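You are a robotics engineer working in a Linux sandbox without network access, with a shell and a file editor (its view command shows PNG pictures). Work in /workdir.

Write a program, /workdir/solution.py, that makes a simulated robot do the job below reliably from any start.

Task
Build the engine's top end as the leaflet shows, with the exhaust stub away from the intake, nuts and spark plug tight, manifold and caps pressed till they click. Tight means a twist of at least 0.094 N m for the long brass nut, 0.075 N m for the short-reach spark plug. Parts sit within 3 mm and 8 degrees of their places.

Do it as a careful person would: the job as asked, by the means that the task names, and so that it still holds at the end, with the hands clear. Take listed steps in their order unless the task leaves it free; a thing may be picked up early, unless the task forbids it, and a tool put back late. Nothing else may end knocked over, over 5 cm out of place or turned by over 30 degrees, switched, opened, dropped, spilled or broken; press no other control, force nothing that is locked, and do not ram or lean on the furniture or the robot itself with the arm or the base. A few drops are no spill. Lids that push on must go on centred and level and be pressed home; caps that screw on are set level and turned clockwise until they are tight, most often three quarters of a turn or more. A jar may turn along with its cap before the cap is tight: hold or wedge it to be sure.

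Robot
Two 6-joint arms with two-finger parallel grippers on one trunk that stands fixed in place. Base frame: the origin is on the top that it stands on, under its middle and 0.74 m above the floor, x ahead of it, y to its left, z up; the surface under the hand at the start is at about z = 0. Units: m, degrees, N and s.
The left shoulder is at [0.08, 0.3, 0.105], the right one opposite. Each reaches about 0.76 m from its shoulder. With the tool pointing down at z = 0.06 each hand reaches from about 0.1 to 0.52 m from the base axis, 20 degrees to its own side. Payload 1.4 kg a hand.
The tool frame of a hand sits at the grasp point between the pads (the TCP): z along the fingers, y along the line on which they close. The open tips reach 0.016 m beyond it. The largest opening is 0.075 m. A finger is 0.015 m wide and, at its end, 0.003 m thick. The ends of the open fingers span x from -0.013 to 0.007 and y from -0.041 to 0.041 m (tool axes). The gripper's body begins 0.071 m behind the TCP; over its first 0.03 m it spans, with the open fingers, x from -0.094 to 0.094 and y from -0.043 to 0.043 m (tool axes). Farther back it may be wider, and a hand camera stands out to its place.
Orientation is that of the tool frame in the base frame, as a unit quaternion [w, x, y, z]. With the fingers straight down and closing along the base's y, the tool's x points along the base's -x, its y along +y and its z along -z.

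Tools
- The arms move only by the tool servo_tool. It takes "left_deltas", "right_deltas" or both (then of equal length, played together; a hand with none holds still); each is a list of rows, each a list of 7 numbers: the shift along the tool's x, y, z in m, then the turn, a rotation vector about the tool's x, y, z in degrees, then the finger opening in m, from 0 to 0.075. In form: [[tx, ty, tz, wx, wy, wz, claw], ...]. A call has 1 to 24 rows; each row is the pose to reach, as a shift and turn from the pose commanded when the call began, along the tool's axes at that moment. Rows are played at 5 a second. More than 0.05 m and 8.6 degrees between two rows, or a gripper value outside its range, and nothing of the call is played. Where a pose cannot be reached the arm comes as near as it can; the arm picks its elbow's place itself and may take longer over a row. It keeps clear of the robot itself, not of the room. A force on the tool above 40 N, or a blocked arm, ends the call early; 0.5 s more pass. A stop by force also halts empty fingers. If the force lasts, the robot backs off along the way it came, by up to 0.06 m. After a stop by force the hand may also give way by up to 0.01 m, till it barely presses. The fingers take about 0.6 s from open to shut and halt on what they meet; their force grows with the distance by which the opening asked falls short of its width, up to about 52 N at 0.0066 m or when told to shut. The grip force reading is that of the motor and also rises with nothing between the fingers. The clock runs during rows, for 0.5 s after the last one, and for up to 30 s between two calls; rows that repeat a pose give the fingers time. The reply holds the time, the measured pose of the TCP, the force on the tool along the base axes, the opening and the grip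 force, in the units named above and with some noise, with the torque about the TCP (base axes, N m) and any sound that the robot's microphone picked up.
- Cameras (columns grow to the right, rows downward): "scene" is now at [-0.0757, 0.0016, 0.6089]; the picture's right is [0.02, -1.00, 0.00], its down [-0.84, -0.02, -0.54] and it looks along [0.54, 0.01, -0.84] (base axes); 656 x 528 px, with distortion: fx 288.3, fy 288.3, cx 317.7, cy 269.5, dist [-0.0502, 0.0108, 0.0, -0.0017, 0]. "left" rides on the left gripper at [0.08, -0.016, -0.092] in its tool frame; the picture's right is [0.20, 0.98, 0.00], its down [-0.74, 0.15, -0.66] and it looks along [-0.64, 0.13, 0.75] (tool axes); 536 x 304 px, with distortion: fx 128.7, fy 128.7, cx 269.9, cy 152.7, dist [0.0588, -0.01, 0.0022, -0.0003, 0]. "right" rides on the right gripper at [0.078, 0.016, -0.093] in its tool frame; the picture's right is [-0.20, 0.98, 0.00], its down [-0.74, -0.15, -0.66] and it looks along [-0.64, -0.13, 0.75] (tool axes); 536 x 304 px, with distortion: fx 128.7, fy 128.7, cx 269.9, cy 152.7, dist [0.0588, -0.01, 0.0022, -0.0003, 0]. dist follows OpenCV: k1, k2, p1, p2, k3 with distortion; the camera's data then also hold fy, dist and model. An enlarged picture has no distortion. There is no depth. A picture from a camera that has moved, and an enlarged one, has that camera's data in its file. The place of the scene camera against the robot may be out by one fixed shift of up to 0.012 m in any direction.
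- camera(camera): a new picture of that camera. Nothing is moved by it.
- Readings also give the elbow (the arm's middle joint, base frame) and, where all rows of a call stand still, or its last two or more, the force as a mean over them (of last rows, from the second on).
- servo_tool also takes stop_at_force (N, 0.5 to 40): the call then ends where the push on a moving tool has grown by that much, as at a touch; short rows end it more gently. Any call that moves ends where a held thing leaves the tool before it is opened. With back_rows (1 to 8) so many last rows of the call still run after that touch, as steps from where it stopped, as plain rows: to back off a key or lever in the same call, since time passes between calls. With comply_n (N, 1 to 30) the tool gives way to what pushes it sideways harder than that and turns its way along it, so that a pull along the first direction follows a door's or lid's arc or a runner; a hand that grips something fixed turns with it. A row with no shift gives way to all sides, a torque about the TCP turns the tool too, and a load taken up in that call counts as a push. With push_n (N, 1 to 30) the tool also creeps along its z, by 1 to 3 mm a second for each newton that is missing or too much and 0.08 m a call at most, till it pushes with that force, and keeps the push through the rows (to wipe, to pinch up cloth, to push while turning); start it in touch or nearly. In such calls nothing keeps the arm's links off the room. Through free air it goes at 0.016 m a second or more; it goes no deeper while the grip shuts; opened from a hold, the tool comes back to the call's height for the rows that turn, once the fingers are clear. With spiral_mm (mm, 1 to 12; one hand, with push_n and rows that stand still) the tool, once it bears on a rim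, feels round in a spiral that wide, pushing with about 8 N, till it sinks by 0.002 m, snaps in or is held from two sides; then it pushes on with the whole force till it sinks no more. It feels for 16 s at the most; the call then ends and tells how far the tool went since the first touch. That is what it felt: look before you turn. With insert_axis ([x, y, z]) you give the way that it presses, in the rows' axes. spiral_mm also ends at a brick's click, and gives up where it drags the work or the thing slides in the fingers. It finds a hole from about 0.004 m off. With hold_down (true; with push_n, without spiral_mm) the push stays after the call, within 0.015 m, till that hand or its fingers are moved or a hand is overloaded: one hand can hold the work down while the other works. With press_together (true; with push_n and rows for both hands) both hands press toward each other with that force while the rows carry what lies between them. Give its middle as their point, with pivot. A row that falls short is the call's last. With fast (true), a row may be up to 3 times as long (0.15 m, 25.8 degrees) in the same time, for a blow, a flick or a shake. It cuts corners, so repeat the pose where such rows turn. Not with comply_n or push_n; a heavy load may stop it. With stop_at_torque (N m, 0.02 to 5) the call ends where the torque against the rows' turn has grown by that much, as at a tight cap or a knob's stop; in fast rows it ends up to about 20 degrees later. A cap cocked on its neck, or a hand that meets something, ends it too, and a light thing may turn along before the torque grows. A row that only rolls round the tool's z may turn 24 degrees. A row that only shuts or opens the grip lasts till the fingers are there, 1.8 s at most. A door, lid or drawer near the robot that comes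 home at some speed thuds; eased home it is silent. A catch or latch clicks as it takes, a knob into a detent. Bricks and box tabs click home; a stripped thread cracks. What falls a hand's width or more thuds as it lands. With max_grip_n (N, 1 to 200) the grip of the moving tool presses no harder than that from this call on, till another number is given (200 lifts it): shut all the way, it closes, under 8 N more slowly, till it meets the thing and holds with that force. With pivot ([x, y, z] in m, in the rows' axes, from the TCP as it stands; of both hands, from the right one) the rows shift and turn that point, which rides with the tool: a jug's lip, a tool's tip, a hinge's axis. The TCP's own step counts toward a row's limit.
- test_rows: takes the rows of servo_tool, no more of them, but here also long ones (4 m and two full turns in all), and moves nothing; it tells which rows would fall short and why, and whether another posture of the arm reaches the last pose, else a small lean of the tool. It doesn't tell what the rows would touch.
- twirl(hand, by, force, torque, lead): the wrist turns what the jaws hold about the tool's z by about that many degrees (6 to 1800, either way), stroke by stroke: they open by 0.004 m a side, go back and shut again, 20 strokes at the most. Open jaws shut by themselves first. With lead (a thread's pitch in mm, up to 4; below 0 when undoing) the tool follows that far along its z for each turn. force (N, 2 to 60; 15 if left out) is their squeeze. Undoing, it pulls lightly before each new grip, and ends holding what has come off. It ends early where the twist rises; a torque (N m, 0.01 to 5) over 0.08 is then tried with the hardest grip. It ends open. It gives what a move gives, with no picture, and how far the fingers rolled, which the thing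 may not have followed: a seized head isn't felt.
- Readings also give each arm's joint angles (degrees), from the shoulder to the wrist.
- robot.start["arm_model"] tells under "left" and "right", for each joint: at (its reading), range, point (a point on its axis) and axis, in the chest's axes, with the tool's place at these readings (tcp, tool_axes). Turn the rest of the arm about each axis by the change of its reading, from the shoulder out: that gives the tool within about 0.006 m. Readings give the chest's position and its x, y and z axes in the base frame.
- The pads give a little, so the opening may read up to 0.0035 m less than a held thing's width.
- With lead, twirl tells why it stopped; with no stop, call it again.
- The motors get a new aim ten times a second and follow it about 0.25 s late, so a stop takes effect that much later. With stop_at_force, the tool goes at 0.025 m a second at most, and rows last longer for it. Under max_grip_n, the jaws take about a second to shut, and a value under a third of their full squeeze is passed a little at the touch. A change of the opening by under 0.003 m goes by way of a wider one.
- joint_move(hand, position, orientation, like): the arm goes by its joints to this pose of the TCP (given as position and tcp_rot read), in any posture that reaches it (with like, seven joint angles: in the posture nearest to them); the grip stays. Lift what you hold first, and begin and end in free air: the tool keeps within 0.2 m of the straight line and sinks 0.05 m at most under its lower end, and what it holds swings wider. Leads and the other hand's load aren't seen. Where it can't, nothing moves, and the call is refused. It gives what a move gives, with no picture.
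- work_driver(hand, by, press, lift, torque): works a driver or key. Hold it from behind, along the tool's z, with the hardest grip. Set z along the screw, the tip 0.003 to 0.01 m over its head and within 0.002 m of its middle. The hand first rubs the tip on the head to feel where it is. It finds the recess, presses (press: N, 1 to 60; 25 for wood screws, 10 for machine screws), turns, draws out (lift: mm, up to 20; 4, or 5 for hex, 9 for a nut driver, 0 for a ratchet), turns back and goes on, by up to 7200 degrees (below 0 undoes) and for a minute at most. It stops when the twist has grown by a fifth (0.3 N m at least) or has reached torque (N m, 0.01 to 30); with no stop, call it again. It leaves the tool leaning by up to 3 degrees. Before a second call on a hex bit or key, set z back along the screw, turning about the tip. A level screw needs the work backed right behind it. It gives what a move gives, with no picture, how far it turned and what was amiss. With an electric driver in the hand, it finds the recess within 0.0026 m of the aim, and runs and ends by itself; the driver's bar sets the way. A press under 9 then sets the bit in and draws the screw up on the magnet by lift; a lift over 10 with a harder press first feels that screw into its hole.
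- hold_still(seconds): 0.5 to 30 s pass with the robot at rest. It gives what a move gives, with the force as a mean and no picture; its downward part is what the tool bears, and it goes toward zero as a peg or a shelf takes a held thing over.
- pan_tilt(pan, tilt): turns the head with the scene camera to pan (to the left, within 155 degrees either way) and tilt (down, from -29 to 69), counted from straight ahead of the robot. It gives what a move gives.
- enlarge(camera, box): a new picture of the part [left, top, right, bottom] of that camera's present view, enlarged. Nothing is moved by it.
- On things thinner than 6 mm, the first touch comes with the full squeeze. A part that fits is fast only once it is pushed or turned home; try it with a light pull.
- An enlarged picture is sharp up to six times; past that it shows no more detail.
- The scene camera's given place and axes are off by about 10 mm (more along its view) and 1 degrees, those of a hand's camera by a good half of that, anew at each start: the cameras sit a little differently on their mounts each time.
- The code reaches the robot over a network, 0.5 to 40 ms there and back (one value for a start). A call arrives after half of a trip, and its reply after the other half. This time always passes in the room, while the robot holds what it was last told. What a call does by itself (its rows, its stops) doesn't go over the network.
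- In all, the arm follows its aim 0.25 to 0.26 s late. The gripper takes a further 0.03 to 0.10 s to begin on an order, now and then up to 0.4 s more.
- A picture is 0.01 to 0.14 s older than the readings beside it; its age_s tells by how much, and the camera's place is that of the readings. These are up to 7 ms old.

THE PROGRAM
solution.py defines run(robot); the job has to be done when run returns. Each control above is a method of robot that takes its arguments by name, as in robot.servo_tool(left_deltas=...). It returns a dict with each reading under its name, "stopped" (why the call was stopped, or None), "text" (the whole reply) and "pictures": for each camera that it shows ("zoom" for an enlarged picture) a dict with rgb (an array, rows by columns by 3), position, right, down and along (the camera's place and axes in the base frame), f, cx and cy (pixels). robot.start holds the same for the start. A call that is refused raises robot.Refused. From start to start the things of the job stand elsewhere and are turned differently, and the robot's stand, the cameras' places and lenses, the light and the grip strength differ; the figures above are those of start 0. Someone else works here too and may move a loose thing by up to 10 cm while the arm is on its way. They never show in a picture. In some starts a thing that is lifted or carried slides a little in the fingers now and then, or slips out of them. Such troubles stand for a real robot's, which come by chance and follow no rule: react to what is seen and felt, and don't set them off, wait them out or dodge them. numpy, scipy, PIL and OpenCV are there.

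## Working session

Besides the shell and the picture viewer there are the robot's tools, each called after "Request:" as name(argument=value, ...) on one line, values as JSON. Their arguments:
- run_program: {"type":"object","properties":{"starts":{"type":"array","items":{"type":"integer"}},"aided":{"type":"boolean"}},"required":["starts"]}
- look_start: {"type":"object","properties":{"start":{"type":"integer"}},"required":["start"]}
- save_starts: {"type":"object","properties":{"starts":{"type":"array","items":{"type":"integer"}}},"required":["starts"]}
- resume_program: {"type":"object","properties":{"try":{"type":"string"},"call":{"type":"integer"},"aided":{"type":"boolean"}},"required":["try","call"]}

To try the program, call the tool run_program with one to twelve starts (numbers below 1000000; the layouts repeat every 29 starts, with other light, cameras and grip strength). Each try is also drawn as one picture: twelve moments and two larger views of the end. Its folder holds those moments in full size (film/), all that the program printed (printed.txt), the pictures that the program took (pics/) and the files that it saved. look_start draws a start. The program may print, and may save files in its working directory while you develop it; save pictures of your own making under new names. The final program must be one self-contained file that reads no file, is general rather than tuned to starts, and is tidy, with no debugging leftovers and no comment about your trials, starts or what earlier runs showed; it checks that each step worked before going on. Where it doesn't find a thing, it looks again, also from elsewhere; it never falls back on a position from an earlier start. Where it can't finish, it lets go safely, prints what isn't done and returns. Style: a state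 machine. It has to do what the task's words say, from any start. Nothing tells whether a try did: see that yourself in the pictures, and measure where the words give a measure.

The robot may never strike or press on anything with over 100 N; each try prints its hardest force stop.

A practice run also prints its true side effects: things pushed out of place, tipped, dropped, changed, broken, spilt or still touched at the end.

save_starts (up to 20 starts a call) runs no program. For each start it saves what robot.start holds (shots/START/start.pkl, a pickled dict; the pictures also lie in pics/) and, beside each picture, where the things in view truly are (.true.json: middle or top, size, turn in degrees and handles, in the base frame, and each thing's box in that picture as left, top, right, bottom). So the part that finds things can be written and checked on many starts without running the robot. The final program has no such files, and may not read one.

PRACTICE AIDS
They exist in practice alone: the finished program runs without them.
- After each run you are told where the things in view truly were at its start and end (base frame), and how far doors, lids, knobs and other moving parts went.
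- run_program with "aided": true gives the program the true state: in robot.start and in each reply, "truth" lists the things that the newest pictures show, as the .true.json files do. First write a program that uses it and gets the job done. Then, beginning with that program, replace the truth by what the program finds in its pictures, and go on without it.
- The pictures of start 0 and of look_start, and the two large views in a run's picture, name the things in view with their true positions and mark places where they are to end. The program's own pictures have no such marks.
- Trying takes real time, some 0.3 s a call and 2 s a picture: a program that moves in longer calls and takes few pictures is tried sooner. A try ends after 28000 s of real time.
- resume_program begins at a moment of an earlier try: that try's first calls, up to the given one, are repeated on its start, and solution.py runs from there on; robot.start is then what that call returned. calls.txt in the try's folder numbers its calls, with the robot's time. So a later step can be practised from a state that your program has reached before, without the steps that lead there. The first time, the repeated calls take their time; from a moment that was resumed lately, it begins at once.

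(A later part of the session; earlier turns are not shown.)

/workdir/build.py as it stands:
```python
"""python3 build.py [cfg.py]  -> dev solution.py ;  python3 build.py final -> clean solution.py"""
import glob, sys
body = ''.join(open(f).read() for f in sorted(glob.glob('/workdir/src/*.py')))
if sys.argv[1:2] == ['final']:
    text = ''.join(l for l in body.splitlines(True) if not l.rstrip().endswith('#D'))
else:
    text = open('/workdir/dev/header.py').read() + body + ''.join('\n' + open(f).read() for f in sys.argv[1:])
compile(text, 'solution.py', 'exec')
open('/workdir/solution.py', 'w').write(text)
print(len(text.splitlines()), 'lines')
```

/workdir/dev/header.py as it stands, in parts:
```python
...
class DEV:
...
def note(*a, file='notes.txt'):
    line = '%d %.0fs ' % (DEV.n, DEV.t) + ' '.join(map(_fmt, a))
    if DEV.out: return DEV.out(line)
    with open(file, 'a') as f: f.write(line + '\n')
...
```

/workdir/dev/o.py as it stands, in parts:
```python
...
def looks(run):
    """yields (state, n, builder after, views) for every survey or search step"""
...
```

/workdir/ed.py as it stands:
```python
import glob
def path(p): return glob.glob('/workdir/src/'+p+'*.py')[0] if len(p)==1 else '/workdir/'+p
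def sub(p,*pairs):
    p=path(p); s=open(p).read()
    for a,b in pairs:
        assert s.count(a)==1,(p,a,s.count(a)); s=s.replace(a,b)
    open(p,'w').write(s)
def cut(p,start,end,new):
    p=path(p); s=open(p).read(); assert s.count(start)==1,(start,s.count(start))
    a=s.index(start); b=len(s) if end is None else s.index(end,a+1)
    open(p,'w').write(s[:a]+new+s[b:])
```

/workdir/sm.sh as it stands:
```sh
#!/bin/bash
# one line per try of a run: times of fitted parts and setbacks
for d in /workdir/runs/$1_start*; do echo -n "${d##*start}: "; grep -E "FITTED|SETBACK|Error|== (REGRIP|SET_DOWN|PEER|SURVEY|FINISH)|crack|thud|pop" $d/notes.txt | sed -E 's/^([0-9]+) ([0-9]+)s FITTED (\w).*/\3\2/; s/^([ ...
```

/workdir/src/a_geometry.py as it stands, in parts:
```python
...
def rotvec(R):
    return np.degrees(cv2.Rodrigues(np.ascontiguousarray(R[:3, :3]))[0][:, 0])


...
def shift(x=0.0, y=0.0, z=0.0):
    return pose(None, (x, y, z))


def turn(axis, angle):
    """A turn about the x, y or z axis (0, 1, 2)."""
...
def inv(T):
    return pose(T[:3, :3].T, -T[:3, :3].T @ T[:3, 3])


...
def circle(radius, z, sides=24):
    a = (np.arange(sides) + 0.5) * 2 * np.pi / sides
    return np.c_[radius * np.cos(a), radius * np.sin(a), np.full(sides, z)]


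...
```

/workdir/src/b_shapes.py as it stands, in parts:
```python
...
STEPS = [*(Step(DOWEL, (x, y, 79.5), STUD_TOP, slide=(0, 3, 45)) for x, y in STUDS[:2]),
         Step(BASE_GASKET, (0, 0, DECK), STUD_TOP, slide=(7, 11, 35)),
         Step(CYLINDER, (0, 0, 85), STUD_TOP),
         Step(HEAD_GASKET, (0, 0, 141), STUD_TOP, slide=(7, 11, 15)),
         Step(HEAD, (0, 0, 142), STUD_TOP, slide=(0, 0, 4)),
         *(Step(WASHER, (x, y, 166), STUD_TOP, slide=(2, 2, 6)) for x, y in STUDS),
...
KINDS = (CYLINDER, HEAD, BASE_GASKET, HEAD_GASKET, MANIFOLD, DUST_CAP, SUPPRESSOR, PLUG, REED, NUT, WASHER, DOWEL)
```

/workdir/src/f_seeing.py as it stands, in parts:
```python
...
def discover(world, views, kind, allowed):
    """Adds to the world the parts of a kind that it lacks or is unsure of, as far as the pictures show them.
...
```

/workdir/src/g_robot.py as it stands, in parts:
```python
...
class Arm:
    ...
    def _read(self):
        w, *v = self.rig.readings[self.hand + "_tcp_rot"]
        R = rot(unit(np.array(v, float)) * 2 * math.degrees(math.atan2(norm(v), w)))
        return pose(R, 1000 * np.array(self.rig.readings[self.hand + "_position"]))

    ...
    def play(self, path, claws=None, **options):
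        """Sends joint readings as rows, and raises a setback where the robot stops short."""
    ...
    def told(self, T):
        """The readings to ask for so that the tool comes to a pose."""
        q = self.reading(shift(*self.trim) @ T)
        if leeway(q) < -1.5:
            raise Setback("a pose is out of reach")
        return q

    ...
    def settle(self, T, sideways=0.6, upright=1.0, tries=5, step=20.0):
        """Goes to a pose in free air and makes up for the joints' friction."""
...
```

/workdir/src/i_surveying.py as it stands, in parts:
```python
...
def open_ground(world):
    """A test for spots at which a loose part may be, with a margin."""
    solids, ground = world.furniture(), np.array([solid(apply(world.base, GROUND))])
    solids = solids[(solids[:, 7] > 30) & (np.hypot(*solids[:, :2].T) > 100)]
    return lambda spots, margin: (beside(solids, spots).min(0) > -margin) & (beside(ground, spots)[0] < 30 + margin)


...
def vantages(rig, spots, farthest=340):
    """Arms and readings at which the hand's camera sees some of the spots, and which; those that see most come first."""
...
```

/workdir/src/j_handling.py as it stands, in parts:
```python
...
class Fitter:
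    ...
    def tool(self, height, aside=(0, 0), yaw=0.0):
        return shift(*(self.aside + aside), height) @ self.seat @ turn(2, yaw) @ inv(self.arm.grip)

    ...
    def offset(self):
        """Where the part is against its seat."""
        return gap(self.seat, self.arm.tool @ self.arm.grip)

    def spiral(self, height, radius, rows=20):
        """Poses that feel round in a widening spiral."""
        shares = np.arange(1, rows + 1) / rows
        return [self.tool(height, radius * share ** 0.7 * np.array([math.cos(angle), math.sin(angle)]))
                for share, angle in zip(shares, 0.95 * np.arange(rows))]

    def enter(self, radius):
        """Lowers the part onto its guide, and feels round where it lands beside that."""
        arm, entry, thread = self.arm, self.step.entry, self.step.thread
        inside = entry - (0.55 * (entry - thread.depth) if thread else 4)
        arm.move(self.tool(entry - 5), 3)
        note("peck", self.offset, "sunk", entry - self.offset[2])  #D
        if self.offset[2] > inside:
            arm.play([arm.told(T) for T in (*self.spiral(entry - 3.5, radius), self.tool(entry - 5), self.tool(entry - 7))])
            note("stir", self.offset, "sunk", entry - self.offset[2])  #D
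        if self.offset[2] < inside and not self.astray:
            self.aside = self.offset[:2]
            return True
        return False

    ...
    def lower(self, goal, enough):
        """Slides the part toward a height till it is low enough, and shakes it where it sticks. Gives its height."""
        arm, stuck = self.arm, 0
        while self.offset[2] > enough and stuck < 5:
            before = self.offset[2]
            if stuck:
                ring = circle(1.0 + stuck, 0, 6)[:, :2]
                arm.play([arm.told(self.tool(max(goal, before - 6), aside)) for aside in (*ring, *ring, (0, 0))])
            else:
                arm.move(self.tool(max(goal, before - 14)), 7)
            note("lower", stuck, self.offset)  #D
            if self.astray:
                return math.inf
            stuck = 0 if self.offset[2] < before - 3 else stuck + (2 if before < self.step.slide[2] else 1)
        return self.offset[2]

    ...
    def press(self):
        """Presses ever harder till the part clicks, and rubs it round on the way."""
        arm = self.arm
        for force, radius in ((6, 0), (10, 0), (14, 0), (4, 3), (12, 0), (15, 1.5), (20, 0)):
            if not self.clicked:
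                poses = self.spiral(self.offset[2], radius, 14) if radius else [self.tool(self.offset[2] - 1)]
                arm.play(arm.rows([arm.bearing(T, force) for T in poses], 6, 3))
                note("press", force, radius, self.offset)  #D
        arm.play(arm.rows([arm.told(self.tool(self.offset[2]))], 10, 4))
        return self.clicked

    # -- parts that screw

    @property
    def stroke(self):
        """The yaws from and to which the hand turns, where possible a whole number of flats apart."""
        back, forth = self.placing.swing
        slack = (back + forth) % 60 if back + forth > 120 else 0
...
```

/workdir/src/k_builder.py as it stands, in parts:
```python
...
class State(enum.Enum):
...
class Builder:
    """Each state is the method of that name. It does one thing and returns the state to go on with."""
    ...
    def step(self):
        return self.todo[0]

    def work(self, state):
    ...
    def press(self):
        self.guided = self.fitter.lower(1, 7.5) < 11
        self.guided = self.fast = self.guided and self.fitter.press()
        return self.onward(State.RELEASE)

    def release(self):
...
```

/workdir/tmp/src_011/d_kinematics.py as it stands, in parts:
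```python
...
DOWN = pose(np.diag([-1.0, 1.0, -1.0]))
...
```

```bash
cd /workdir && cat src/d_kinematics.py && cat > dev/prof.py <<'E'
exec(open('/workdir/dev/o.py').read())
import cProfile,pstats
DEV.out=lambda s:None
L=[x for x,_ in zip(looks('015_9'),range(3))]
s,n,b,vs=L[1]
pr=cProfile.Profile(); pr.enable()
t=time.time(); r=vantages(b.rig,b.world.unseen); print('vantages',time.time()-t,len(r),len(vs))
s,n,b,vs=L[2]
for kind in KINDS:
    t=time.time(); discover(b.world,vs,kind,open_ground(b.world)); 
    if time.time()-t>0.05: print(kind.name,time.time()-t,len(vs))
pr.disable(); st=pstats.Stats(pr); st.sort_stats('cumtime').print_stats(22)
E
python3 dev/prof.py | cut -c1-130
```

```text
# ---------------------------------------------------------------- kinematics

SIDE = {"left": 1, "right": -1}
DOWN = pose(np.diag([-1.0, 1.0, -1.0]))
FLANGE = pose(np.array([[0, 0, 1.0], [0, 1, 0], [-1, 0, 0]]), (166.3, 0, -44))
AXES = (2, 1, 1, 1, 2, 0)
LINKS = ((0, 0, 0), (20, 0, 0), (0, 0, 264), (245, 0, 60), (74, 0, 0), (0, 0, 0))
LIMITS = ((-148, -88, -72, -88, -88, -118), (148, 118, 85, 88, 88, 118))
STIFFNESS = (80, 80, 80, 10, 10, 10)
MASSES = ((1, 1.3, (0, 0, 132)), (2, 0.9, (122, 0, 54)), (3, 0.47, (60, 0, 50)), (4, 0.4, (10, 0, 0)),
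          (5, 0.6, (65, 0, -3)))


def foot(hand):
    return np.array([60.0, 300.0 * SIDE[hand], 105.0])


def chain(hand, q):
    """The frames of the six links and of the tool."""
    frames, T = [], shift(*foot(hand))
    for axis, link, angle in zip(AXES, LINKS, q):
        joint = turn(axis, angle)
        joint[:3, 3] = link
        T = T @ joint
        frames.append(T)
    return frames + [T @ FLANGE]


def joints(hand, T):
    """The joint angles for a tool pose, or None beyond the arm's length."""
    wrist = T @ inv(FLANGE)
    x, y, z = wrist[:3, 3] - foot(hand)
    swing = math.degrees(math.atan2(y, x))
    M = turn(2, -swing) @ wrist
    sway, pitch = math.asin(max(-1, min(1, M[1, 0]))), math.atan2(-M[2, 0], M[0, 0])
    roll = math.atan2(-M[1, 2], M[1, 1])
    out, up = math.hypot(x, y) - 20 - 74 * math.cos(pitch), z + 74 * math.sin(pitch)
    upper, fore = 264, math.hypot(245, 60)
    cosine = (out * out + up * up - upper * upper - fore * fore) / (2 * upper * fore)
    if abs(cosine) > 1:
        return None
    bend = math.acos(cosine)
    shoulder = math.atan2(out, up) - math.atan2(fore * math.sin(bend), upper + fore * cosine)
    elbow = bend - math.atan2(245, 60)
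    return np.r_[swing, np.degrees([shoulder, elbow, pitch - shoulder - elbow, sway, roll])]


def leeway(q):
    """How far the joints are from their nearest end."""
    if q is None:
        return -99.0
    return float(min((q - LIMITS[0]).min(), (LIMITS[1] - q).min()))


def burden(frames, load):
    """The torques (N m) that gravity puts on the joints with a load (kg) in the hand."""
    torque = np.zeros(6)
    for link, mass, centre in (*MASSES, (6, load, (0, 0, 15))):
        x, y, _ = apply(frames[link], centre)
        for j in range(1, min(link, 5) + 1):
            axis, origin = frames[j][:3, AXES[j]], frames[j][:3, 3]
            torque[j] += 0.00981 * mass * (axis[1] * (x - origin[0]) - axis[0] * (y - origin[1]))
    return torque


class Calibration:
    """A Kalman filter for where the bench stands and for how cameras and joints differ from their readings.

    It holds the bench's shift and turn, the scene camera's error and, for each arm, the joints' offsets, their
    sag under load, their play and the errors of the tool's frame and of the arm's stand."""

    FIRST = {"left": 10, "right": 40}
    PLAY = np.array([0.06, 0.06, 0.08, 0.08, 0.08, 0.1])
    BACKLASH = np.array([0.135, 0.05, 0, 0.02, 0.06, 0.04])
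    TRUEST = np.array([0.0, 26, -15, 80, 0, 0])

    def __init__(self, x=0.0, y=0.0):
        mean = np.r_[np.zeros(7), 0.07, 0.08, 0.28, 0.8, 0.3, np.zeros(6), 0.8, 0, -2.1, 0, 0, 0, 3.3, 0, -2.7, 0, -0.96, 0]
        arm = np.diag(np.r_[0.45, 0.25, 0.3, 2.6, 1.8, 2.2, 0.01, 0.02, 0.04, 0.15, 0.3, 0.3, self.PLAY,
                            [0.8] * 3, [0.2] * 3, [1.0] * 3, [0.2] * 3])
        for j in range(6):
            bent = self.TRUEST + arm[:6, j]
            arm[24:27, j] = (chain("left", self.TRUEST)[-1] - chain("left", bent)[-1])[:3, 3]
        self.x = np.r_[x, y, np.zeros(8), mean, mean]
        self.P = np.diag(np.r_[30, 30, 0.3, 3, 10, 10, 15, 1.2, 1.2, 1.2, np.zeros(60)] ** 2)
        self.P[10:40, 10:40] = self.P[40:, 40:] = arm @ arm.T
        self._ends = None, {}
        self._lag = {hand: np.zeros(6) for hand in SIDE}

    def bench(self):
        """The bench's pose in the robot's base frame."""
        return shift(*self.x[:3]) @ turn(2, self.x[3])

    def head(self, read):
        """The scene camera's pose in the base frame."""
        return read @ nudged(np.eye(4), self.x[4:10])

    def _arm(self, hand):
        if self._ends[0] is not self.x:
            self._ends = self.x, {}
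        if hand not in self._ends[1]:
            offset, sag, play, tool, stand = self.x[self.FIRST[hand]:][:30].reshape(5, 6)
            stand = inv(self.bench()) @ about(np.eye(4), foot(hand) * (0, 1, 0))(stand)
            self._ends[1][hand] = stand, offset + play + self._lag[hand], sag, nudged(np.eye(4), tool)
        return self._ends[1][hand]

    def frames(self, hand, q, load=0.0):
        """The links and the tool in the bench's frame at these readings."""
        stand, offset, sag, tool = self._arm(hand)
        frames = stand @ chain(hand, q + offset + sag * burden(chain(hand, q), load))
        frames[-1] = frames[-1] @ tool
        return frames

    def reading(self, hand, T, load=0.0):
        """The joint readings at which the tool has a pose on the bench, or None out of reach."""
        stand, offset, sag, tool = self._arm(hand)
        q = joints(hand, inv(stand) @ T @ inv(tool))
        if leeway(q) < -3:
            return None
        return q - offset - sag * burden(chain(hand, q - offset), load)

    def moved(self, hand, path):
        """Follows the backlash along a path of readings, and forgets the play of joints that have moved."""
        steps = np.diff(path, axis=0)
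        for step in steps:
            self._lag[hand] = np.clip(self._lag[hand] - step, -self.BACKLASH, self.BACKLASH)
        at = self.FIRST[hand] + 12 + np.arange(6)
        kept = np.ones(len(self.x))
        kept[at] = np.exp(-np.abs(steps).sum(0) / 8)
        self.x, self.P = self.x * kept, self.P * np.outer(kept, kept)
        self.P[at, at] += (1 - kept[at] ** 2) * self.PLAY ** 2

    def slopes(self, camera):
        """How the pose that camera() gives changes with the filter's state."""
        now, x, columns = camera(), self.x, []
        for step in 0.01 * np.eye(len(x)):
            self.x = x + step
            columns.append(gap(now, camera()) / 0.01)
        self.x = x
        return np.array(columns).T

    def spread(self, J):
        return J @ self.P @ J.T + np.diag(np.tile([0.02] * 3 + [0.002] * 3, len(J) // 6) ** 2)

    def assume(self, camera, T):
        """Takes the likeliest state in which the camera has that pose, without becoming any surer."""
        for _ in range(2):
            J = self.slopes(camera)
            self.x = self.x + self.P @ J.T @ np.linalg.solve(self.spread(J), gap(camera(), T))

    def learn(self, J, fit):
        spread, information = self.spread(J), fit.information / 4
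        self.x = self.x + self.P @ J.T @ np.linalg.solve(spread, fit.x)
        gain = self.P @ J.T @ np.linalg.solve(np.eye(len(J)) + information @ spread, information)
        self.P = self.P - gain @ J @ self.P
        self.P = (self.P + self.P.T) / 2
vantages 0.8049414157867432 30 3
spark plug 13.551756381988525 5
washer 2.8611984252929688 5
dowel 3.2645819187164307 5
         9672474 function calls (9668070 primitive calls) in 20.502 seconds

   Ordered by: cumulative time
   List reduced from 301 to 22 due to restriction <22>

   ncalls  tottime  percall  cumtime  percall filename:lineno(function)
       12    0.001    0.000   19.672    1.639 all:1161(discover)
        6    0.004    0.001   19.630    3.272 all:1145(sightings)
24862/22492    0.033    0.000   17.640    0.001 {built-in method builtins.sorted}
     1040    0.024    0.000   17.627    0.017 all:1151(<genexpr>)
       30    0.677    0.023   17.602    0.587 all:1095(hunt)
    50965    2.666    0.000    6.630    0.000 all:635(slide)
    50965    0.712    0.000    3.113    0.000 all:410(resting)
    51229    0.680    0.000    2.875    0.000 all:629(trace)
    50965    0.419    0.000    1.806    0.000 all:401(sketch)
     2428    0.704    0.000    1.734    0.001 all:255(hidden)
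      168    0.002    0.000    1.734    0.010 all:1135(at_rest)
      168    0.007    0.000    1.718    0.010 all:1030(match)
   257055    1.500    0.000    1.554    0.000 all:115(apply)
   104110    0.464    0.000    1.483    0.000 all:119(unit)
   365319    1.445    0.000    1.445    0.000 {method 'reduce' of 'numpy.ufunc' objects}
   119413    0.611    0.000    1.246    0.000 all:111(inv)
   163562    0.471    0.000    1.189    0.000 all:101(turn)
   229101    0.435    0.000    1.126    0.000 all:89(pose)
   106755    0.873    0.000    0.880    0.000 all:555(pixels)
```

```bash
cd /workdir && sed -n 1,30p src/a_geometry.py && grep -n "^def \|^class " src/a_geometry.py && grep -h "would meet\|blocked" runs/015_start*/notes.txt | cut -c1-260 | sort | uniq | head -8
```

```text
"""Builds the top end of the engine. Lengths are in millimetres, angles in degrees."""
import collections
import copy
import enum
import itertools
import math
import re

import cv2
import numpy as np

cv2.setNumThreads(1)


# ---------------------------------------------------------------- poses

def rot(vector):
    """The rotation matrix of a rotation vector."""
    return cv2.Rodrigues(np.radians(np.asarray(vector, float)))[0]


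def rotvec(R):
    return np.degrees(cv2.Rodrigues(np.ascontiguousarray(R[:3, :3]))[0][:, 0])


def pose(R=None, p=(0, 0, 0)):
    T = np.eye(4)
    T[:3, 3] = p
    if R is not None:
        T[:3, :3] = R[:3, :3]
17:def rot(vector):
22:def rotvec(R):
26:def pose(R=None, p=(0, 0, 0)):
34:def shift(x=0.0, y=0.0, z=0.0):
38:def turn(axis, angle):
48:def inv(T):
52:def apply(T, points):
56:def unit(v):
60:def norm(v):
64:def nudged(T, step):
69:def about(T, middle):
75:def gap(A, B):
80:def spread_in(T, deviations):
86:def yaw_of(T):
90:def tilt_of(T):
94:def wrap(angle, period=360.0):
100:def circle(radius, z, sides=24):
105:def oblong(length, width, z, corner=0.0):
112:class Shape:
150:def loft(rings, step=2.5):
170:def lathe(profile, sides=24, step=2.5):
174:def prism(ring, top, step=2.5):
180:def block(length, width, bottom, top, corner=0.0, step=2.5):
184:def rim(ring, step=2.5):
192:def hidden(points, eye, bodies, slack=0.7):
211:def outline(shape, T, eye, others=(), most=500):
131 358s !! {'left hand out of reach, approached as far as the arm can': 'row 5 (row 5: the arm would meet the other arm; short by 0.01 m and 7.0 degrees)'}
133 360s !! {'left hand out of reach, approached as far as the arm can': 'row 1 (row 1: the arm would meet the other arm; short by 0.01 m and 7.0 degrees)'}
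135 362s !! {'left hand out of reach, approached as far as the arm can': 'row 1 (row 1: the arm would meet the other arm; short by 0.011 m and 7.0 degrees)'}
137 364s !! {'left hand out of reach, approached as far as the arm can': 'row 1 (row 1: the arm would meet the other arm; short by 0.01 m and 7.0 degrees)'}
139 366s !! {'left hand out of reach, approached as far as the arm can': 'row 1 (row 1: the arm would meet the other arm; short by 0.011 m and 7.0 degrees)'}
141 368s !! {'left hand out of reach, approached as far as the arm can': 'row 1 (row 1: the arm would meet the other arm; short by 0.011 m and 7.0 degrees)'}
143 370s !! {'left hand out of reach, approached as far as the arm can': 'row 1 (row 1: the arm would meet the other arm; short by 0.011 m and 7.0 degrees)'}
145 372s !! {'left hand out of reach, approached as far as the arm can': 'row 1 (row 1: the arm would meet the other arm; short by 0.011 m and 7.0 degrees)'}
```

```bash
cd /workdir && PYTHONPATH=. python3 - <<'E'
from ed import *
sub('j',
('''    def spiral(self, height, radius, rows=20):
        """Poses that feel round in a widening spiral."""
        shares = np.arange(1, rows + 1) / rows
        return [self.tool(height, radius * share ** 0.7 * np.array([math.cos(angle), math.sin(angle)]))
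                for share, angle in zip(shares, 0.95 * np.arange(rows))]
''','''    def spiral(self, height, radius, rows=20):
        """Poses that feel round in a widening spiral, and twist a part to and fro that fits only one way round."""
        kind = self.step.kind
        twist = math.degrees(0.4 * radius / kind.radius) if kind.period >= 180 else 0
        return [self.tool(height, radius * ((k + 1) / rows) ** 0.7 * turn(2, 54 * k)[:2, 0], twist * math.sin(0.63 * k))
                for k in range(rows)]
'''),
('''            self.aside = self.offset[:2]
''','''            self.aside = self.offset[:2] * (1.0 if thread else 0.0)
'''),
('''                ring = circle(1.0 + stuck, 0, 6)[:, :2]
                arm.play([arm.told(self.tool(max(goal, before - 6), aside)) for aside in (*ring, *ring, (0, 0))])
''','''                deeper = max(goal, before - 4 - stuck)
                arm.settle(self.tool(before + 2), 0.6, 9, 2)
                arm.play([arm.told(T) for T in (self.tool(deeper), *self.spiral(deeper, 2 + stuck / 2), self.tool(deeper))])
'''),
('''        arm.play(arm.rows([arm.told(self.tool(self.offset[2]))], 10, 4))
        return self.clicked
''','''        return self.clicked

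    def ease_off(self, claw):
        """Takes the push off the part, but only after the fingers have had time to let go of it."""
        arm = self.arm
        path = [arm.aim] + arm.rows([arm.told(self.tool(self.offset[2] + 1))], 5, 2)
        arm.play(path, [claw] * len(path))
'''))
sub('k',
('''        self.guided = self.fast = self.guided and self.fitter.press()
''','''        self.guided = self.fast = self.guided and self.fitter.press()
        self.fitter.ease_off(self.fitter.placing.opening if self.fast else 0)
'''))
E
cat > dev/probe.py <<'E'
def probe(robot):
    b = Builder(robot); arm = b.rig.arms[1]
    start = inv(arm._read())
    for z, lean, roll, sway in itertools.product((15, 50, 90), (0, 20, 40), (0, 50, 90, 115), (0,)):
        rows = []
        for r in np.linspace(230, 46, 24):
            T = shift(60, -300, z) @ turn(2, 20) @ shift(r) @ turn(1, lean) @ turn(2, roll) @ DOWN
            D = start @ T; rows.append(np.r_[D[:3, 3] / 1000, rotvec(D), 0.025].tolist())
        try:
            r = robot.test_rows(right_deltas=rows); note(z, lean, roll, r['text'].replace('\n', ' / ')[:600], file='probe.txt')
        except robot.Refused as e: note(z, lean, roll, 'REFUSED', e, file='probe.txt')
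E
cat > dev/cfg.py <<'E'
def run(robot):
    if DEV.start == 2: probe(robot)
    b = Builder(robot); DEV.limit = 900; S = STEPS
    b.todo = S[16:]
    Builder.search = lambda self: State.CHOOSE
    try:
        b.work(State.WAKE)
    except Exception: note(traceback.format_exc()); print(traceback.format_exc()[-200:])
E
python3 build.py dev/probe.py dev/cfg.py
```

```text
2515 lines
```

Request:
run_program(starts=[2,6,8,31], aided=true)

```text
start 2: the program ran to its end; ended at 152 s after 157 calls; force stops 0; side effects: none; picture: runs/016_start2/film.png
truly, at the start (base frame, m): hollow dowel middle [0.363, 0.007, 0.01], turned 9.0 degrees; hollow dowel middle [0.408, 0.037, 0.01], turned -56.0 degrees; green base gasket middle [0.219, 0.285, 0.018], turned -96.0 degrees; finned cylinder middle [0.406, 0.289, 0.028], turned 43.0 degrees; copper head gasket middle [0.235, 0.387, 0.018], turned -94.0 degrees; cylinder head middle [0.397, 0.118, 0.012], turned 7.0 degrees; thick head washer middle [0.295, 0.407, 0.019], turned -90.0 degrees; thick head washer middle [0.295, 0.359, 0.019], turned -90.0 degrees; thick head washer middle [0.295, 0.311, 0.019], turned -90.0 degrees; thick head washer middle [0.283, 0.264, 0.014], turned -88.0 degrees; reed valve middle [0.098, 0.099, 0.018], turned 89.0 degrees; long brass nut middle [0.23, -0.194, 0.018], turned -145.0 degrees; long brass nut middle [0.118, -0.197, 0.009], turned -84.0 degrees; long brass nut middle [0.31, -0.146, 0.018], turned 55.0 degrees; long brass nut middle [0.185, -0.036, 0.009], turned 138.0 degrees; short-reach spark plug middle [0.206, -0.103, 0.043], turned 54.0 degrees
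truly, at the end (base frame, m): hollow dowel middle [0.363, 0.007, 0.01], turned 9.0 degrees; hollow dowel middle [0.408, 0.037, 0.01], turned -56.0 degrees; green base gasket middle [0.219, 0.285, 0.018], turned -96.0 degrees; finned cylinder middle [0.406, 0.289, 0.028], turned 43.0 degrees; copper head gasket middle [0.235, 0.387, 0.018], turned -94.0 degrees; cylinder head middle [0.397, 0.118, 0.012], turned 7.0 degrees; thick head washer middle [0.295, 0.407, 0.019], turned -90.0 degrees; thick head washer middle [0.295, 0.359, 0.019], turned -90.0 degrees; thick head washer middle [0.295, 0.311, 0.019], turned -90.0 degrees; thick head washer middle [0.283, 0.264, 0.014], turned -88.0 degrees; long brass nut middle [0.23, -0.194, 0.018], turned -145.0 degrees; long brass nut middle [0.118, -0.197, 0.009], turned -84.0 degrees; long brass nut middle [0.31, -0.146, 0.018], turned 55.0 degrees; long brass nut middle [0.185, -0.036, 0.009], turned 138.0 degrees; short-reach spark plug middle [0.206, -0.103, 0.043], turned 54.0 degrees; orange suppressor cap middle [0.443, 0.028, 0.022], turned 158.0 degrees

start 6: the program ran to its end; ended at 158 s after 131 calls; force stops 0; side effects: none; picture: runs/016_start6/film.png
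truly, at the start (base frame, m): hollow dowel middle [0.342, -0.332, 0.019], turned -151.0 degrees; hollow dowel middle [0.321, -0.36, 0.019], turned -40.0 degrees; green base gasket middle [0.287, 0.134, 0.018], turned -89.0 degrees; finned cylinder middle [0.461, -0.183, 0.028], turned 94.0 degrees; copper head gasket middle [0.258, 0.24, 0.018], turned -90.0 degrees; cylinder head middle [0.536, 0.256, 0.012], turned 29.0 degrees; thick head washer middle [0.345, 0.257, 0.019], turned -90.0 degrees; thick head washer middle [0.328, 0.223, 0.011], turned -89.0 degrees; thick head washer middle [0.345, 0.145, 0.019], turned -91.0 degrees; thick head washer middle [0.345, 0.115, 0.019], turned -89.0 degrees; reed valve middle [0.514, -0.316, 0.018], turned 86.0 degrees; long brass nut middle [0.135, -0.07, 0.009], turned 160.0 degrees; long brass nut middle [0.196, -0.12, 0.009], turned 23.0 degrees; long brass nut middle [0.193, -0.028, 0.009], turned 2.0 degrees; short-reach spark plug middle [0.435, -0.329, 0.034], turned -160.0 degrees; orange suppressor cap middle [0.35, -0.206, 0.022], turned 175.0 degrees
truly, at the end (base frame, m): hollow dowel middle [0.342, -0.332, 0.019], turned -151.0 degrees; hollow dowel middle [0.321, -0.36, 0.019], turned -40.0 degrees; green base gasket middle [0.287, 0.134, 0.018], turned -89.0 degrees; finned cylinder middle [0.461, -0.183, 0.028], turned 94.0 degrees; copper head gasket middle [0.258, 0.24, 0.018], turned -90.0 degrees; cylinder head middle [0.536, 0.256, 0.012], turned 29.0 degrees; thick head washer middle [0.345, 0.257, 0.019], turned -90.0 degrees; thick head washer middle [0.328, 0.223, 0.011], turned -89.0 degrees; thick head washer middle [0.345, 0.145, 0.019], turned -91.0 degrees; thick head washer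 middle [0.345, 0.115, 0.019], turned -89.0 degrees; long brass nut middle [0.135, -0.07, 0.009], turned 160.0 degrees; long brass nut middle [0.196, -0.12, 0.009], turned 23.0 degrees; long brass nut middle [0.168, -0.413, 0.009], turned -37.0 degrees; long brass nut middle [0.193, -0.028, 0.009], turned 2.0 degrees; short-reach spark plug middle [0.435, -0.329, 0.034], turned -160.0 degrees; orange suppressor cap middle [0.35, -0.206, 0.022], turned 175.0 degrees

start 8: the program ran to its end; ended at 146 s after 126 calls; force stops 0; side effects: none; picture: runs/016_start8/film.png
truly, at the start (base frame, m): hollow dowel middle [0.498, -0.169, 0.01], turned 168.0 degrees; hollow dowel middle [0.294, -0.332, 0.019], turned -117.0 degrees; green base gasket middle [0.257, 0.137, 0.018], turned -92.0 degrees; finned cylinder middle [0.44, 0.123, 0.028], turned 163.0 degrees; copper head gasket middle [0.258, 0.24, 0.018], turned -90.0 degrees; cylinder head middle [0.09, 0.13, 0.012], turned -120.0 degrees; thick head washer middle [0.331, 0.268, 0.011], turned -86.0 degrees; thick head washer middle [0.33, 0.198, 0.011], turned -84.0 degrees; thick head washer middle [0.311, 0.15, 0.011], turned -87.0 degrees; thick head washer middle [0.345, 0.113, 0.019], turned -90.0 degrees; reed valve middle [0.268, -0.486, 0.018], turned -77.0 degrees; long brass nut middle [0.408, -0.064, 0.009], turned 30.0 degrees; long brass nut middle [0.629, -0.369, 0.009], turned 75.0 degrees; long brass nut middle [0.449, -0.307, 0.009], turned 19.0 degrees; long brass nut middle [0.22, -0.16, 0.009], turned 141.0 degrees; short-reach spark plug middle [0.488, -0.341, 0.034], turned -173.0 degrees
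truly, at the end (base frame, m): hollow dowel middle [0.498, -0.169, 0.01], turned 168.0 degrees; hollow dowel middle [0.294, -0.332, 0.019], turned -117.0 degrees; green base gasket middle [0.257, 0.137, 0.018], turned -92.0 degrees; finned cylinder middle [0.44, 0.123, 0.028], turned 163.0 degrees; copper head gasket middle [0.258, 0.24, 0.018], turned -90.0 degrees; cylinder head middle [0.09, 0.13, 0.012], turned -120.0 degrees; thick head washer middle [0.331, 0.268, 0.011], turned -86.0 degrees; thick head washer middle [0.33, 0.198, 0.011], turned -84.0 degrees; thick head washer middle [0.311, 0.15, 0.011], turned -87.0 degrees; thick head washer middle [0.345, 0.113, 0.019], turned -90.0 degrees; long brass nut middle [0.408, -0.064, 0.009], turned 30.0 degrees; long brass nut middle [0.629, -0.369, 0.009], turned 75.0 degrees; long brass nut middle [0.449, -0.307, 0.009], turned 19.0 degrees; long brass nut middle [0.22, -0.16, 0.009], turned 141.0 degrees; short-reach spark plug middle [0.488, -0.341, 0.034], turned -173.0 degrees; orange suppressor cap middle [0.426, -0.134, 0.022], turned -144.0 degrees

start 31: the program ran to its end; ended at 176 s after 135 calls; force stops 0; side effects: none; picture: runs/016_start31/film.png
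truly, at the start (base frame, m): hollow dowel middle [0.363, 0.007, 0.01], turned 9.0 degrees; hollow dowel middle [0.408, 0.037, 0.01], turned -56.0 degrees; green base gasket middle [0.219, 0.285, 0.018], turned -96.0 degrees; finned cylinder middle [0.406, 0.289, 0.028], turned 43.0 degrees; copper head gasket middle [0.235, 0.387, 0.018], turned -94.0 degrees; cylinder head middle [0.397, 0.118, 0.012], turned 7.0 degrees; thick head washer middle [0.295, 0.407, 0.019], turned -90.0 degrees; thick head washer middle [0.295, 0.359, 0.019], turned -90.0 degrees; thick head washer middle [0.295, 0.311, 0.019], turned -90.0 degrees; thick head washer middle [0.283, 0.264, 0.014], turned -88.0 degrees; reed valve middle [0.098, 0.099, 0.018], turned 89.0 degrees; long brass nut middle [0.23, -0.194, 0.018], turned -145.0 degrees; long brass nut middle [0.118, -0.197, 0.009], turned -84.0 degrees; long brass nut middle [0.31, -0.146, 0.018], turned 55.0 degrees; long brass nut middle [0.185, -0.036, 0.009], turned 138.0 degrees; short-reach spark plug middle [0.206, -0.103, 0.043], turned 54.0 degrees
truly, at the end (base frame, m): hollow dowel middle [0.363, 0.007, 0.01], turned 9.0 degrees; hollow dowel middle [0.408, 0.037, 0.01], turned -56.0 degrees; green base gasket middle [0.219, 0.285, 0.018], turned -96.0 degrees; finned cylinder middle [0.406, 0.289, 0.028], turned 43.0 degrees; copper head gasket middle [0.235, 0.387, 0.018], turned -94.0 degrees; cylinder head middle [0.397, 0.118, 0.012], turned 7.0 degrees; thick head washer middle [0.295, 0.407, 0.019], turned -90.0 degrees; thick head washer middle [0.295, 0.359, 0.019], turned -90.0 degrees; thick head washer middle [0.295, 0.311, 0.019], turned -90.0 degrees; thick head washer middle [0.283, 0.264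, 0.014], turned -88.0 degrees; long brass nut middle [0.23, -0.194, 0.018], turned -145.0 degrees; long brass nut middle [0.118, -0.197, 0.009], turned -84.0 degrees; long brass nut middle [0.31, -0.146, 0.018], turned 55.0 degrees; long brass nut middle [0.185, -0.036, 0.009], turned 138.0 degrees; short-reach spark plug middle [0.206, -0.103, 0.043], turned 54.0 degrees; orange suppressor cap middle [0.443, 0.028, 0.022], turned 158.0 degrees
```

```bash
cd /workdir; ./sm.sh 016; sed -E 's/^0 0s //; s/; short by[^;)]*//g' runs/016_start2/probe.txt | cut -c1-170 | head -40; for s in 2 6 8 31; do grep -E "press|heard|released|check" runs/016_start$s/notes.txt | tail -9 | cut -c1-120; echo; done
```

```text
2: r89 m120 r144 <119 FINISH> wall 278 cpu 41
31: r117 m145 r168 <133 FINISH> wall 310 cpu 41
6: r89 [96 stopped in row 3 (right hand): the] m122 [124 stopped in row 3 (right hand): the] r151 <129 FINISH> wall 289 cpu 41
8: r90 m113 r140 <124 FINISH> wall 272 cpu 35
15 0 0 right hand would fall short: row 10, 11, 12, 13, 14, 15, 16, 17, 18, 19, 20, 21, 22, 23, 24 (row 10: the arm would meet the robot's body; no clear posture reaches 
15 0 50 right hand would fall short: row 15, 16, 17, 18, 19, 20, 21, 22, 23, 24 (row 15: the arm would meet the robot's body; no clear posture reaches the last pose from 
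15 0 90 right hand would fall short: row 15, 16, 17, 18, 19, 20, 21, 22, 23, 24 (row 15: the arm would meet the robot's body; no clear posture reaches the last pose from 
15 0 115 right hand would fall short: row 13, 14, 15, 16, 17, 18, 19, 20, 21, 22, 23, 24 (row 13: the arm would meet the robot's body; no clear posture reaches the last p
15 20 0 right hand would fall short: row 15, 16, 17, 18, 19, 20, 21, 22, 23, 24 (row 15: the arm would meet the robot's body; no clear posture reaches the last pose from 
15 20 50 right hand would fall short: row 20, 21, 22, 23, 24 (row 20: the arm would meet the robot's body; no clear posture reaches the last pose from here)
15 20 90 right hand would fall short: row 17, 18, 19, 20, 21, 22, 23, 24 (row 17: the arm would meet the robot's body; no clear posture reaches the last pose from here)
15 20 115 right hand would fall short: row 16, 17, 18, 19, 20, 21, 22, 23, 24 (row 16: the arm would meet the robot's body; no clear posture reaches the last pose from he
15 40 0 right hand would fall short: row 20, 21, 22, 23, 24 (row 20: the arm would meet the robot's body; no clear posture reaches the last pose from here; it does with t
15 40 50 right hand would fall short: row 21, 22, 23, 24 (row 21: the arm would meet the robot's body; no clear posture reaches the last pose from here)
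15 40 90 right hand would fall short: row 20, 21, 22, 23, 24 (row 20: the arm would meet the robot's body; no clear posture reaches the last pose from here)
15 40 115 right hand would fall short: row 1, 19, 20, 21, 22, 23, 24 (row 1: joint 4 at its end (1 is at the shoulder); no clear posture reaches the last pose from here)
50 0 0 right hand would fall short: row 12, 13, 14, 15, 16, 17, 18, 19, 20, 21, 22, 23, 24 (row 12: the arm would meet the robot's body; no clear posture reaches the last
50 0 50 right hand would fall short: row 17, 18, 19, 20, 21, 22, 23, 24 (row 17: the arm would meet the robot's body; no clear posture reaches the last pose from here)
50 0 90 right hand would fall short: row 14, 15, 16, 17, 18, 19, 20, 21, 22, 23, 24 (row 14: the arm would meet the robot's body; no clear posture reaches the last pose f
50 0 115 right hand would fall short: row 12, 13, 14, 15, 16, 17, 18, 19, 20, 21, 22, 23, 24 (row 12: the arm would meet the robot's body; no clear posture reaches the la
50 20 0 right hand would fall short: row 17, 18, 19, 20, 21, 22, 23, 24 (row 17: the arm would meet the robot's body; no clear posture reaches the last pose from here)
50 20 50 right hand would fall short: row 19, 20, 21, 22, 23, 24 (row 19: the arm would meet the robot's body; no clear posture reaches the last pose from here)
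50 20 90 right hand would fall short: row 17, 18, 19, 20, 21, 22, 23, 24 (row 17: the arm would meet the robot's body; no clear posture reaches the last pose from here)
50 20 115 right hand would fall short: row 16, 17, 18, 19, 20, 21, 22, 23, 24 (row 16: the arm would meet the robot's body; no clear posture reaches the last pose from he
50 40 0 right hand would fall short: row 1, 2, 3, 4, 20, 21, 22, 23, 24 (row 1: joint 4 at its end (1 is at the shoulder); no clear posture reaches the last pose from her
50 40 50 right hand would fall short: row 1, 2, 3, 4, 5, 20, 21, 22, 23, 24 (row 1: joint 4 at its end (1 is at the shoulder); no clear posture reaches the last pose from
50 40 90 right hand would fall short: row 1, 2, 3, 4, 5, 6, 7, 19, 20, 21, 22, 23, 24 (row 1: joint 4 at its end (1 is at the shoulder); no clear posture reaches the last
50 40 115 right hand would fall short: row 1, 2, 3, 4, 5, 6, 7, 8, 9, 10, 11, 18, 19, 20, 21, 22, 23, 24 (row 1: joint 4 at its end (1 is at the shoulder); no clear postu
90 0 0 right hand would fall short: row 16, 17, 18, 19, 20, 21, 22, 23, 24 (row 16: the arm would meet the robot's body; no clear posture reaches the last pose from here)
90 0 50 right hand would fall short: row 18, 19, 20, 21, 22, 23, 24 (row 18: the arm would meet the robot's body; no clear posture reaches the last pose from here)
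90 0 90 right hand would fall short: row 16, 17, 18, 19, 20, 21, 22, 23, 24 (row 16: the arm would meet the robot's body; no clear posture reaches the last pose from here
90 0 115 right hand would fall short: row 14, 15, 16, 17, 18, 19, 20, 21, 22, 23, 24 (row 14: the arm would meet the robot's body; no clear posture reaches the last pose 
90 20 0 right hand would fall short: row 19, 20, 21, 22, 23, 24 (row 19: the arm would meet the robot's body; no clear posture reaches the last pose from here)
90 20 50 right hand would fall short: row 18, 19, 20, 21, 22, 23, 24 (row 18: the arm would meet the robot's body; no clear posture reaches the last pose from here)
90 20 90 right hand would fall short: row 17, 18, 19, 20, 21, 22, 23, 24 (row 17: the arm would meet the robot's body; no clear posture reaches the last pose from here)
90 20 115 right hand would fall short: row 15, 16, 17, 18, 19, 20, 21, 22, 23, 24 (row 15: joint 4 at its end (1 is at the shoulder); no clear posture reaches the last po
90 40 0 right hand would fall short: row 1, 2, 3, 4, 5, 6, 7, 8, 9, 10, 11, 12, 13, 14, 15, 16, 17, 21, 22, 23, 24 (row 1: joint 4 at its end (1 is at the shoulder); no c
90 40 50 right hand would fall short: row 1, 2, 3, 4, 5, 6, 7, 8, 9, 10, 11, 12, 13, 14, 15, 16, 17, 18, 19, 20, 21, 22, 23, 24 (row 1: joint 4 at its end (1 is at the sh
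90 40 90 right hand would fall short: row 1, 2, 3, 4, 5, 6, 7, 8, 9, 10, 11, 12, 13, 14, 15, 16, 17, 18, 19, 20, 21, 22, 23, 24 (row 1: joint 4 at its end (1 is at the sh
90 40 115 right hand would fall short: row 1, 2, 3, 4, 5, 6, 7, 8, 9, 10, 11, 12, 13, 14, 15, 16, 17, 18, 19, 20, 21, 22, 23, 24 (row 1: joint 4 at its end (1 is at the s
66 89s check reed valve 0.62 [0.69 0.59 0.64] [0.41 -0.42 0.55 -0.60 -0.65 0.95] home 0.62
88 115s !! {'heard': 'snap'}
88 115s press 6 0 [0.31 -1.22 0.20 -0.43 0.55 -0.08]
89 117s released [0.40 -1.61 0.80 -0.52 0.51 -0.09]
94 120s check manifold 0.75 [0.63 0.00 0.73] [-0.19 -0.21 0.82 -0.19 -0.13 0.04] home 0.75
113 140s !! {'heard': 'snap'}
113 140s press 6 0 [0.70 -0.34 -0.16 -0.01 -0.08 -0.16]
114 142s released [-0.46 -2.03 -5.33 -0.59 0.34 0.08]
119 144s check red cap 0.72 [0.72 0.00 0.74] [-0.13 -0.05 0.20 0.03 0.01 -0.03] home 0.72

92 114s press 10 0 [-0.41 -0.47 0.06 -0.45 0.24 -0.07]
93 116s released [-0.23 0.21 0.49 -0.25 0.18 -0.07]
101 122s check manifold 0.72 [0.74 0.00 0.72] [-0.27 -0.17 1.02 -0.12 -0.03 0.42] home 0.72
119 142s press 6 0 [0.34 -1.60 0.54 -0.09 0.17 -0.28]
120 143s press 10 0 [0.62 -1.27 0.21 -0.10 0.05 -0.30]
121 144s !! {'heard': 'snap'}
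121 144s press 14 0 [-0.25 -0.72 -0.87 -0.28 0.08 -0.03]
122 145s released [-0.54 -0.60 -0.85 -0.18 0.07 -0.03]
129 151s check red cap 0.73 [0.63 0.00 0.78] [-0.37 -0.24 0.49 -0.28 0.35 -0.11] home 0.73

91 109s !! {'heard': 'snap'}
91 109s press 6 0 [0.52 -0.46 0.52 -0.39 -0.07 0.04]
92 111s released [-0.54 -0.14 0.04 -0.26 0.20 0.15]
97 113s check manifold 0.64 [0.70 0.00 0.60] [-0.02 -0.22 0.77 -0.12 -0.04 0.34] home 0.64
117 134s press 6 0 [-1.07 -0.39 2.14 0.03 0.70 0.14]
118 135s !! {'heard': 'snap'}
118 135s press 10 0 [-1.07 -0.99 -0.05 -0.14 0.64 0.08]
119 137s released [-0.15 -0.05 -0.27 -0.27 0.29 0.20]
124 140s check red cap 0.59 [0.46 0.22 0.70] [-0.93 -0.13 1.00 0.10 0.53 -0.19] home 0.59

104 141s !! {'heard': 'snap'}
104 141s press 6 0 [0.18 -0.88 -0.22 -0.39 0.33 -0.22]
105 143s released [-0.44 -0.99 -2.07 -0.35 0.34 -0.22]
110 145s check manifold 0.71 [0.00 0.00 0.71] [-0.16 -0.19 1.02 -0.05 -0.12 0.08] home 0.71
126 163s press 6 0 [0.15 -1.19 -0.55 -0.32 -0.15 -0.05]
127 164s !! {'heard': 'snap'}
127 164s press 10 0 [0.94 -1.19 -2.03 -0.33 -0.38 -0.06]
128 166s released [-0.17 0.05 -4.10 -0.22 0.17 0.05]
133 168s check red cap 0.77 [0.65 0.00 0.75] [-0.83 -0.17 0.72 -0.15 0.65 0.05] home 0.77
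```

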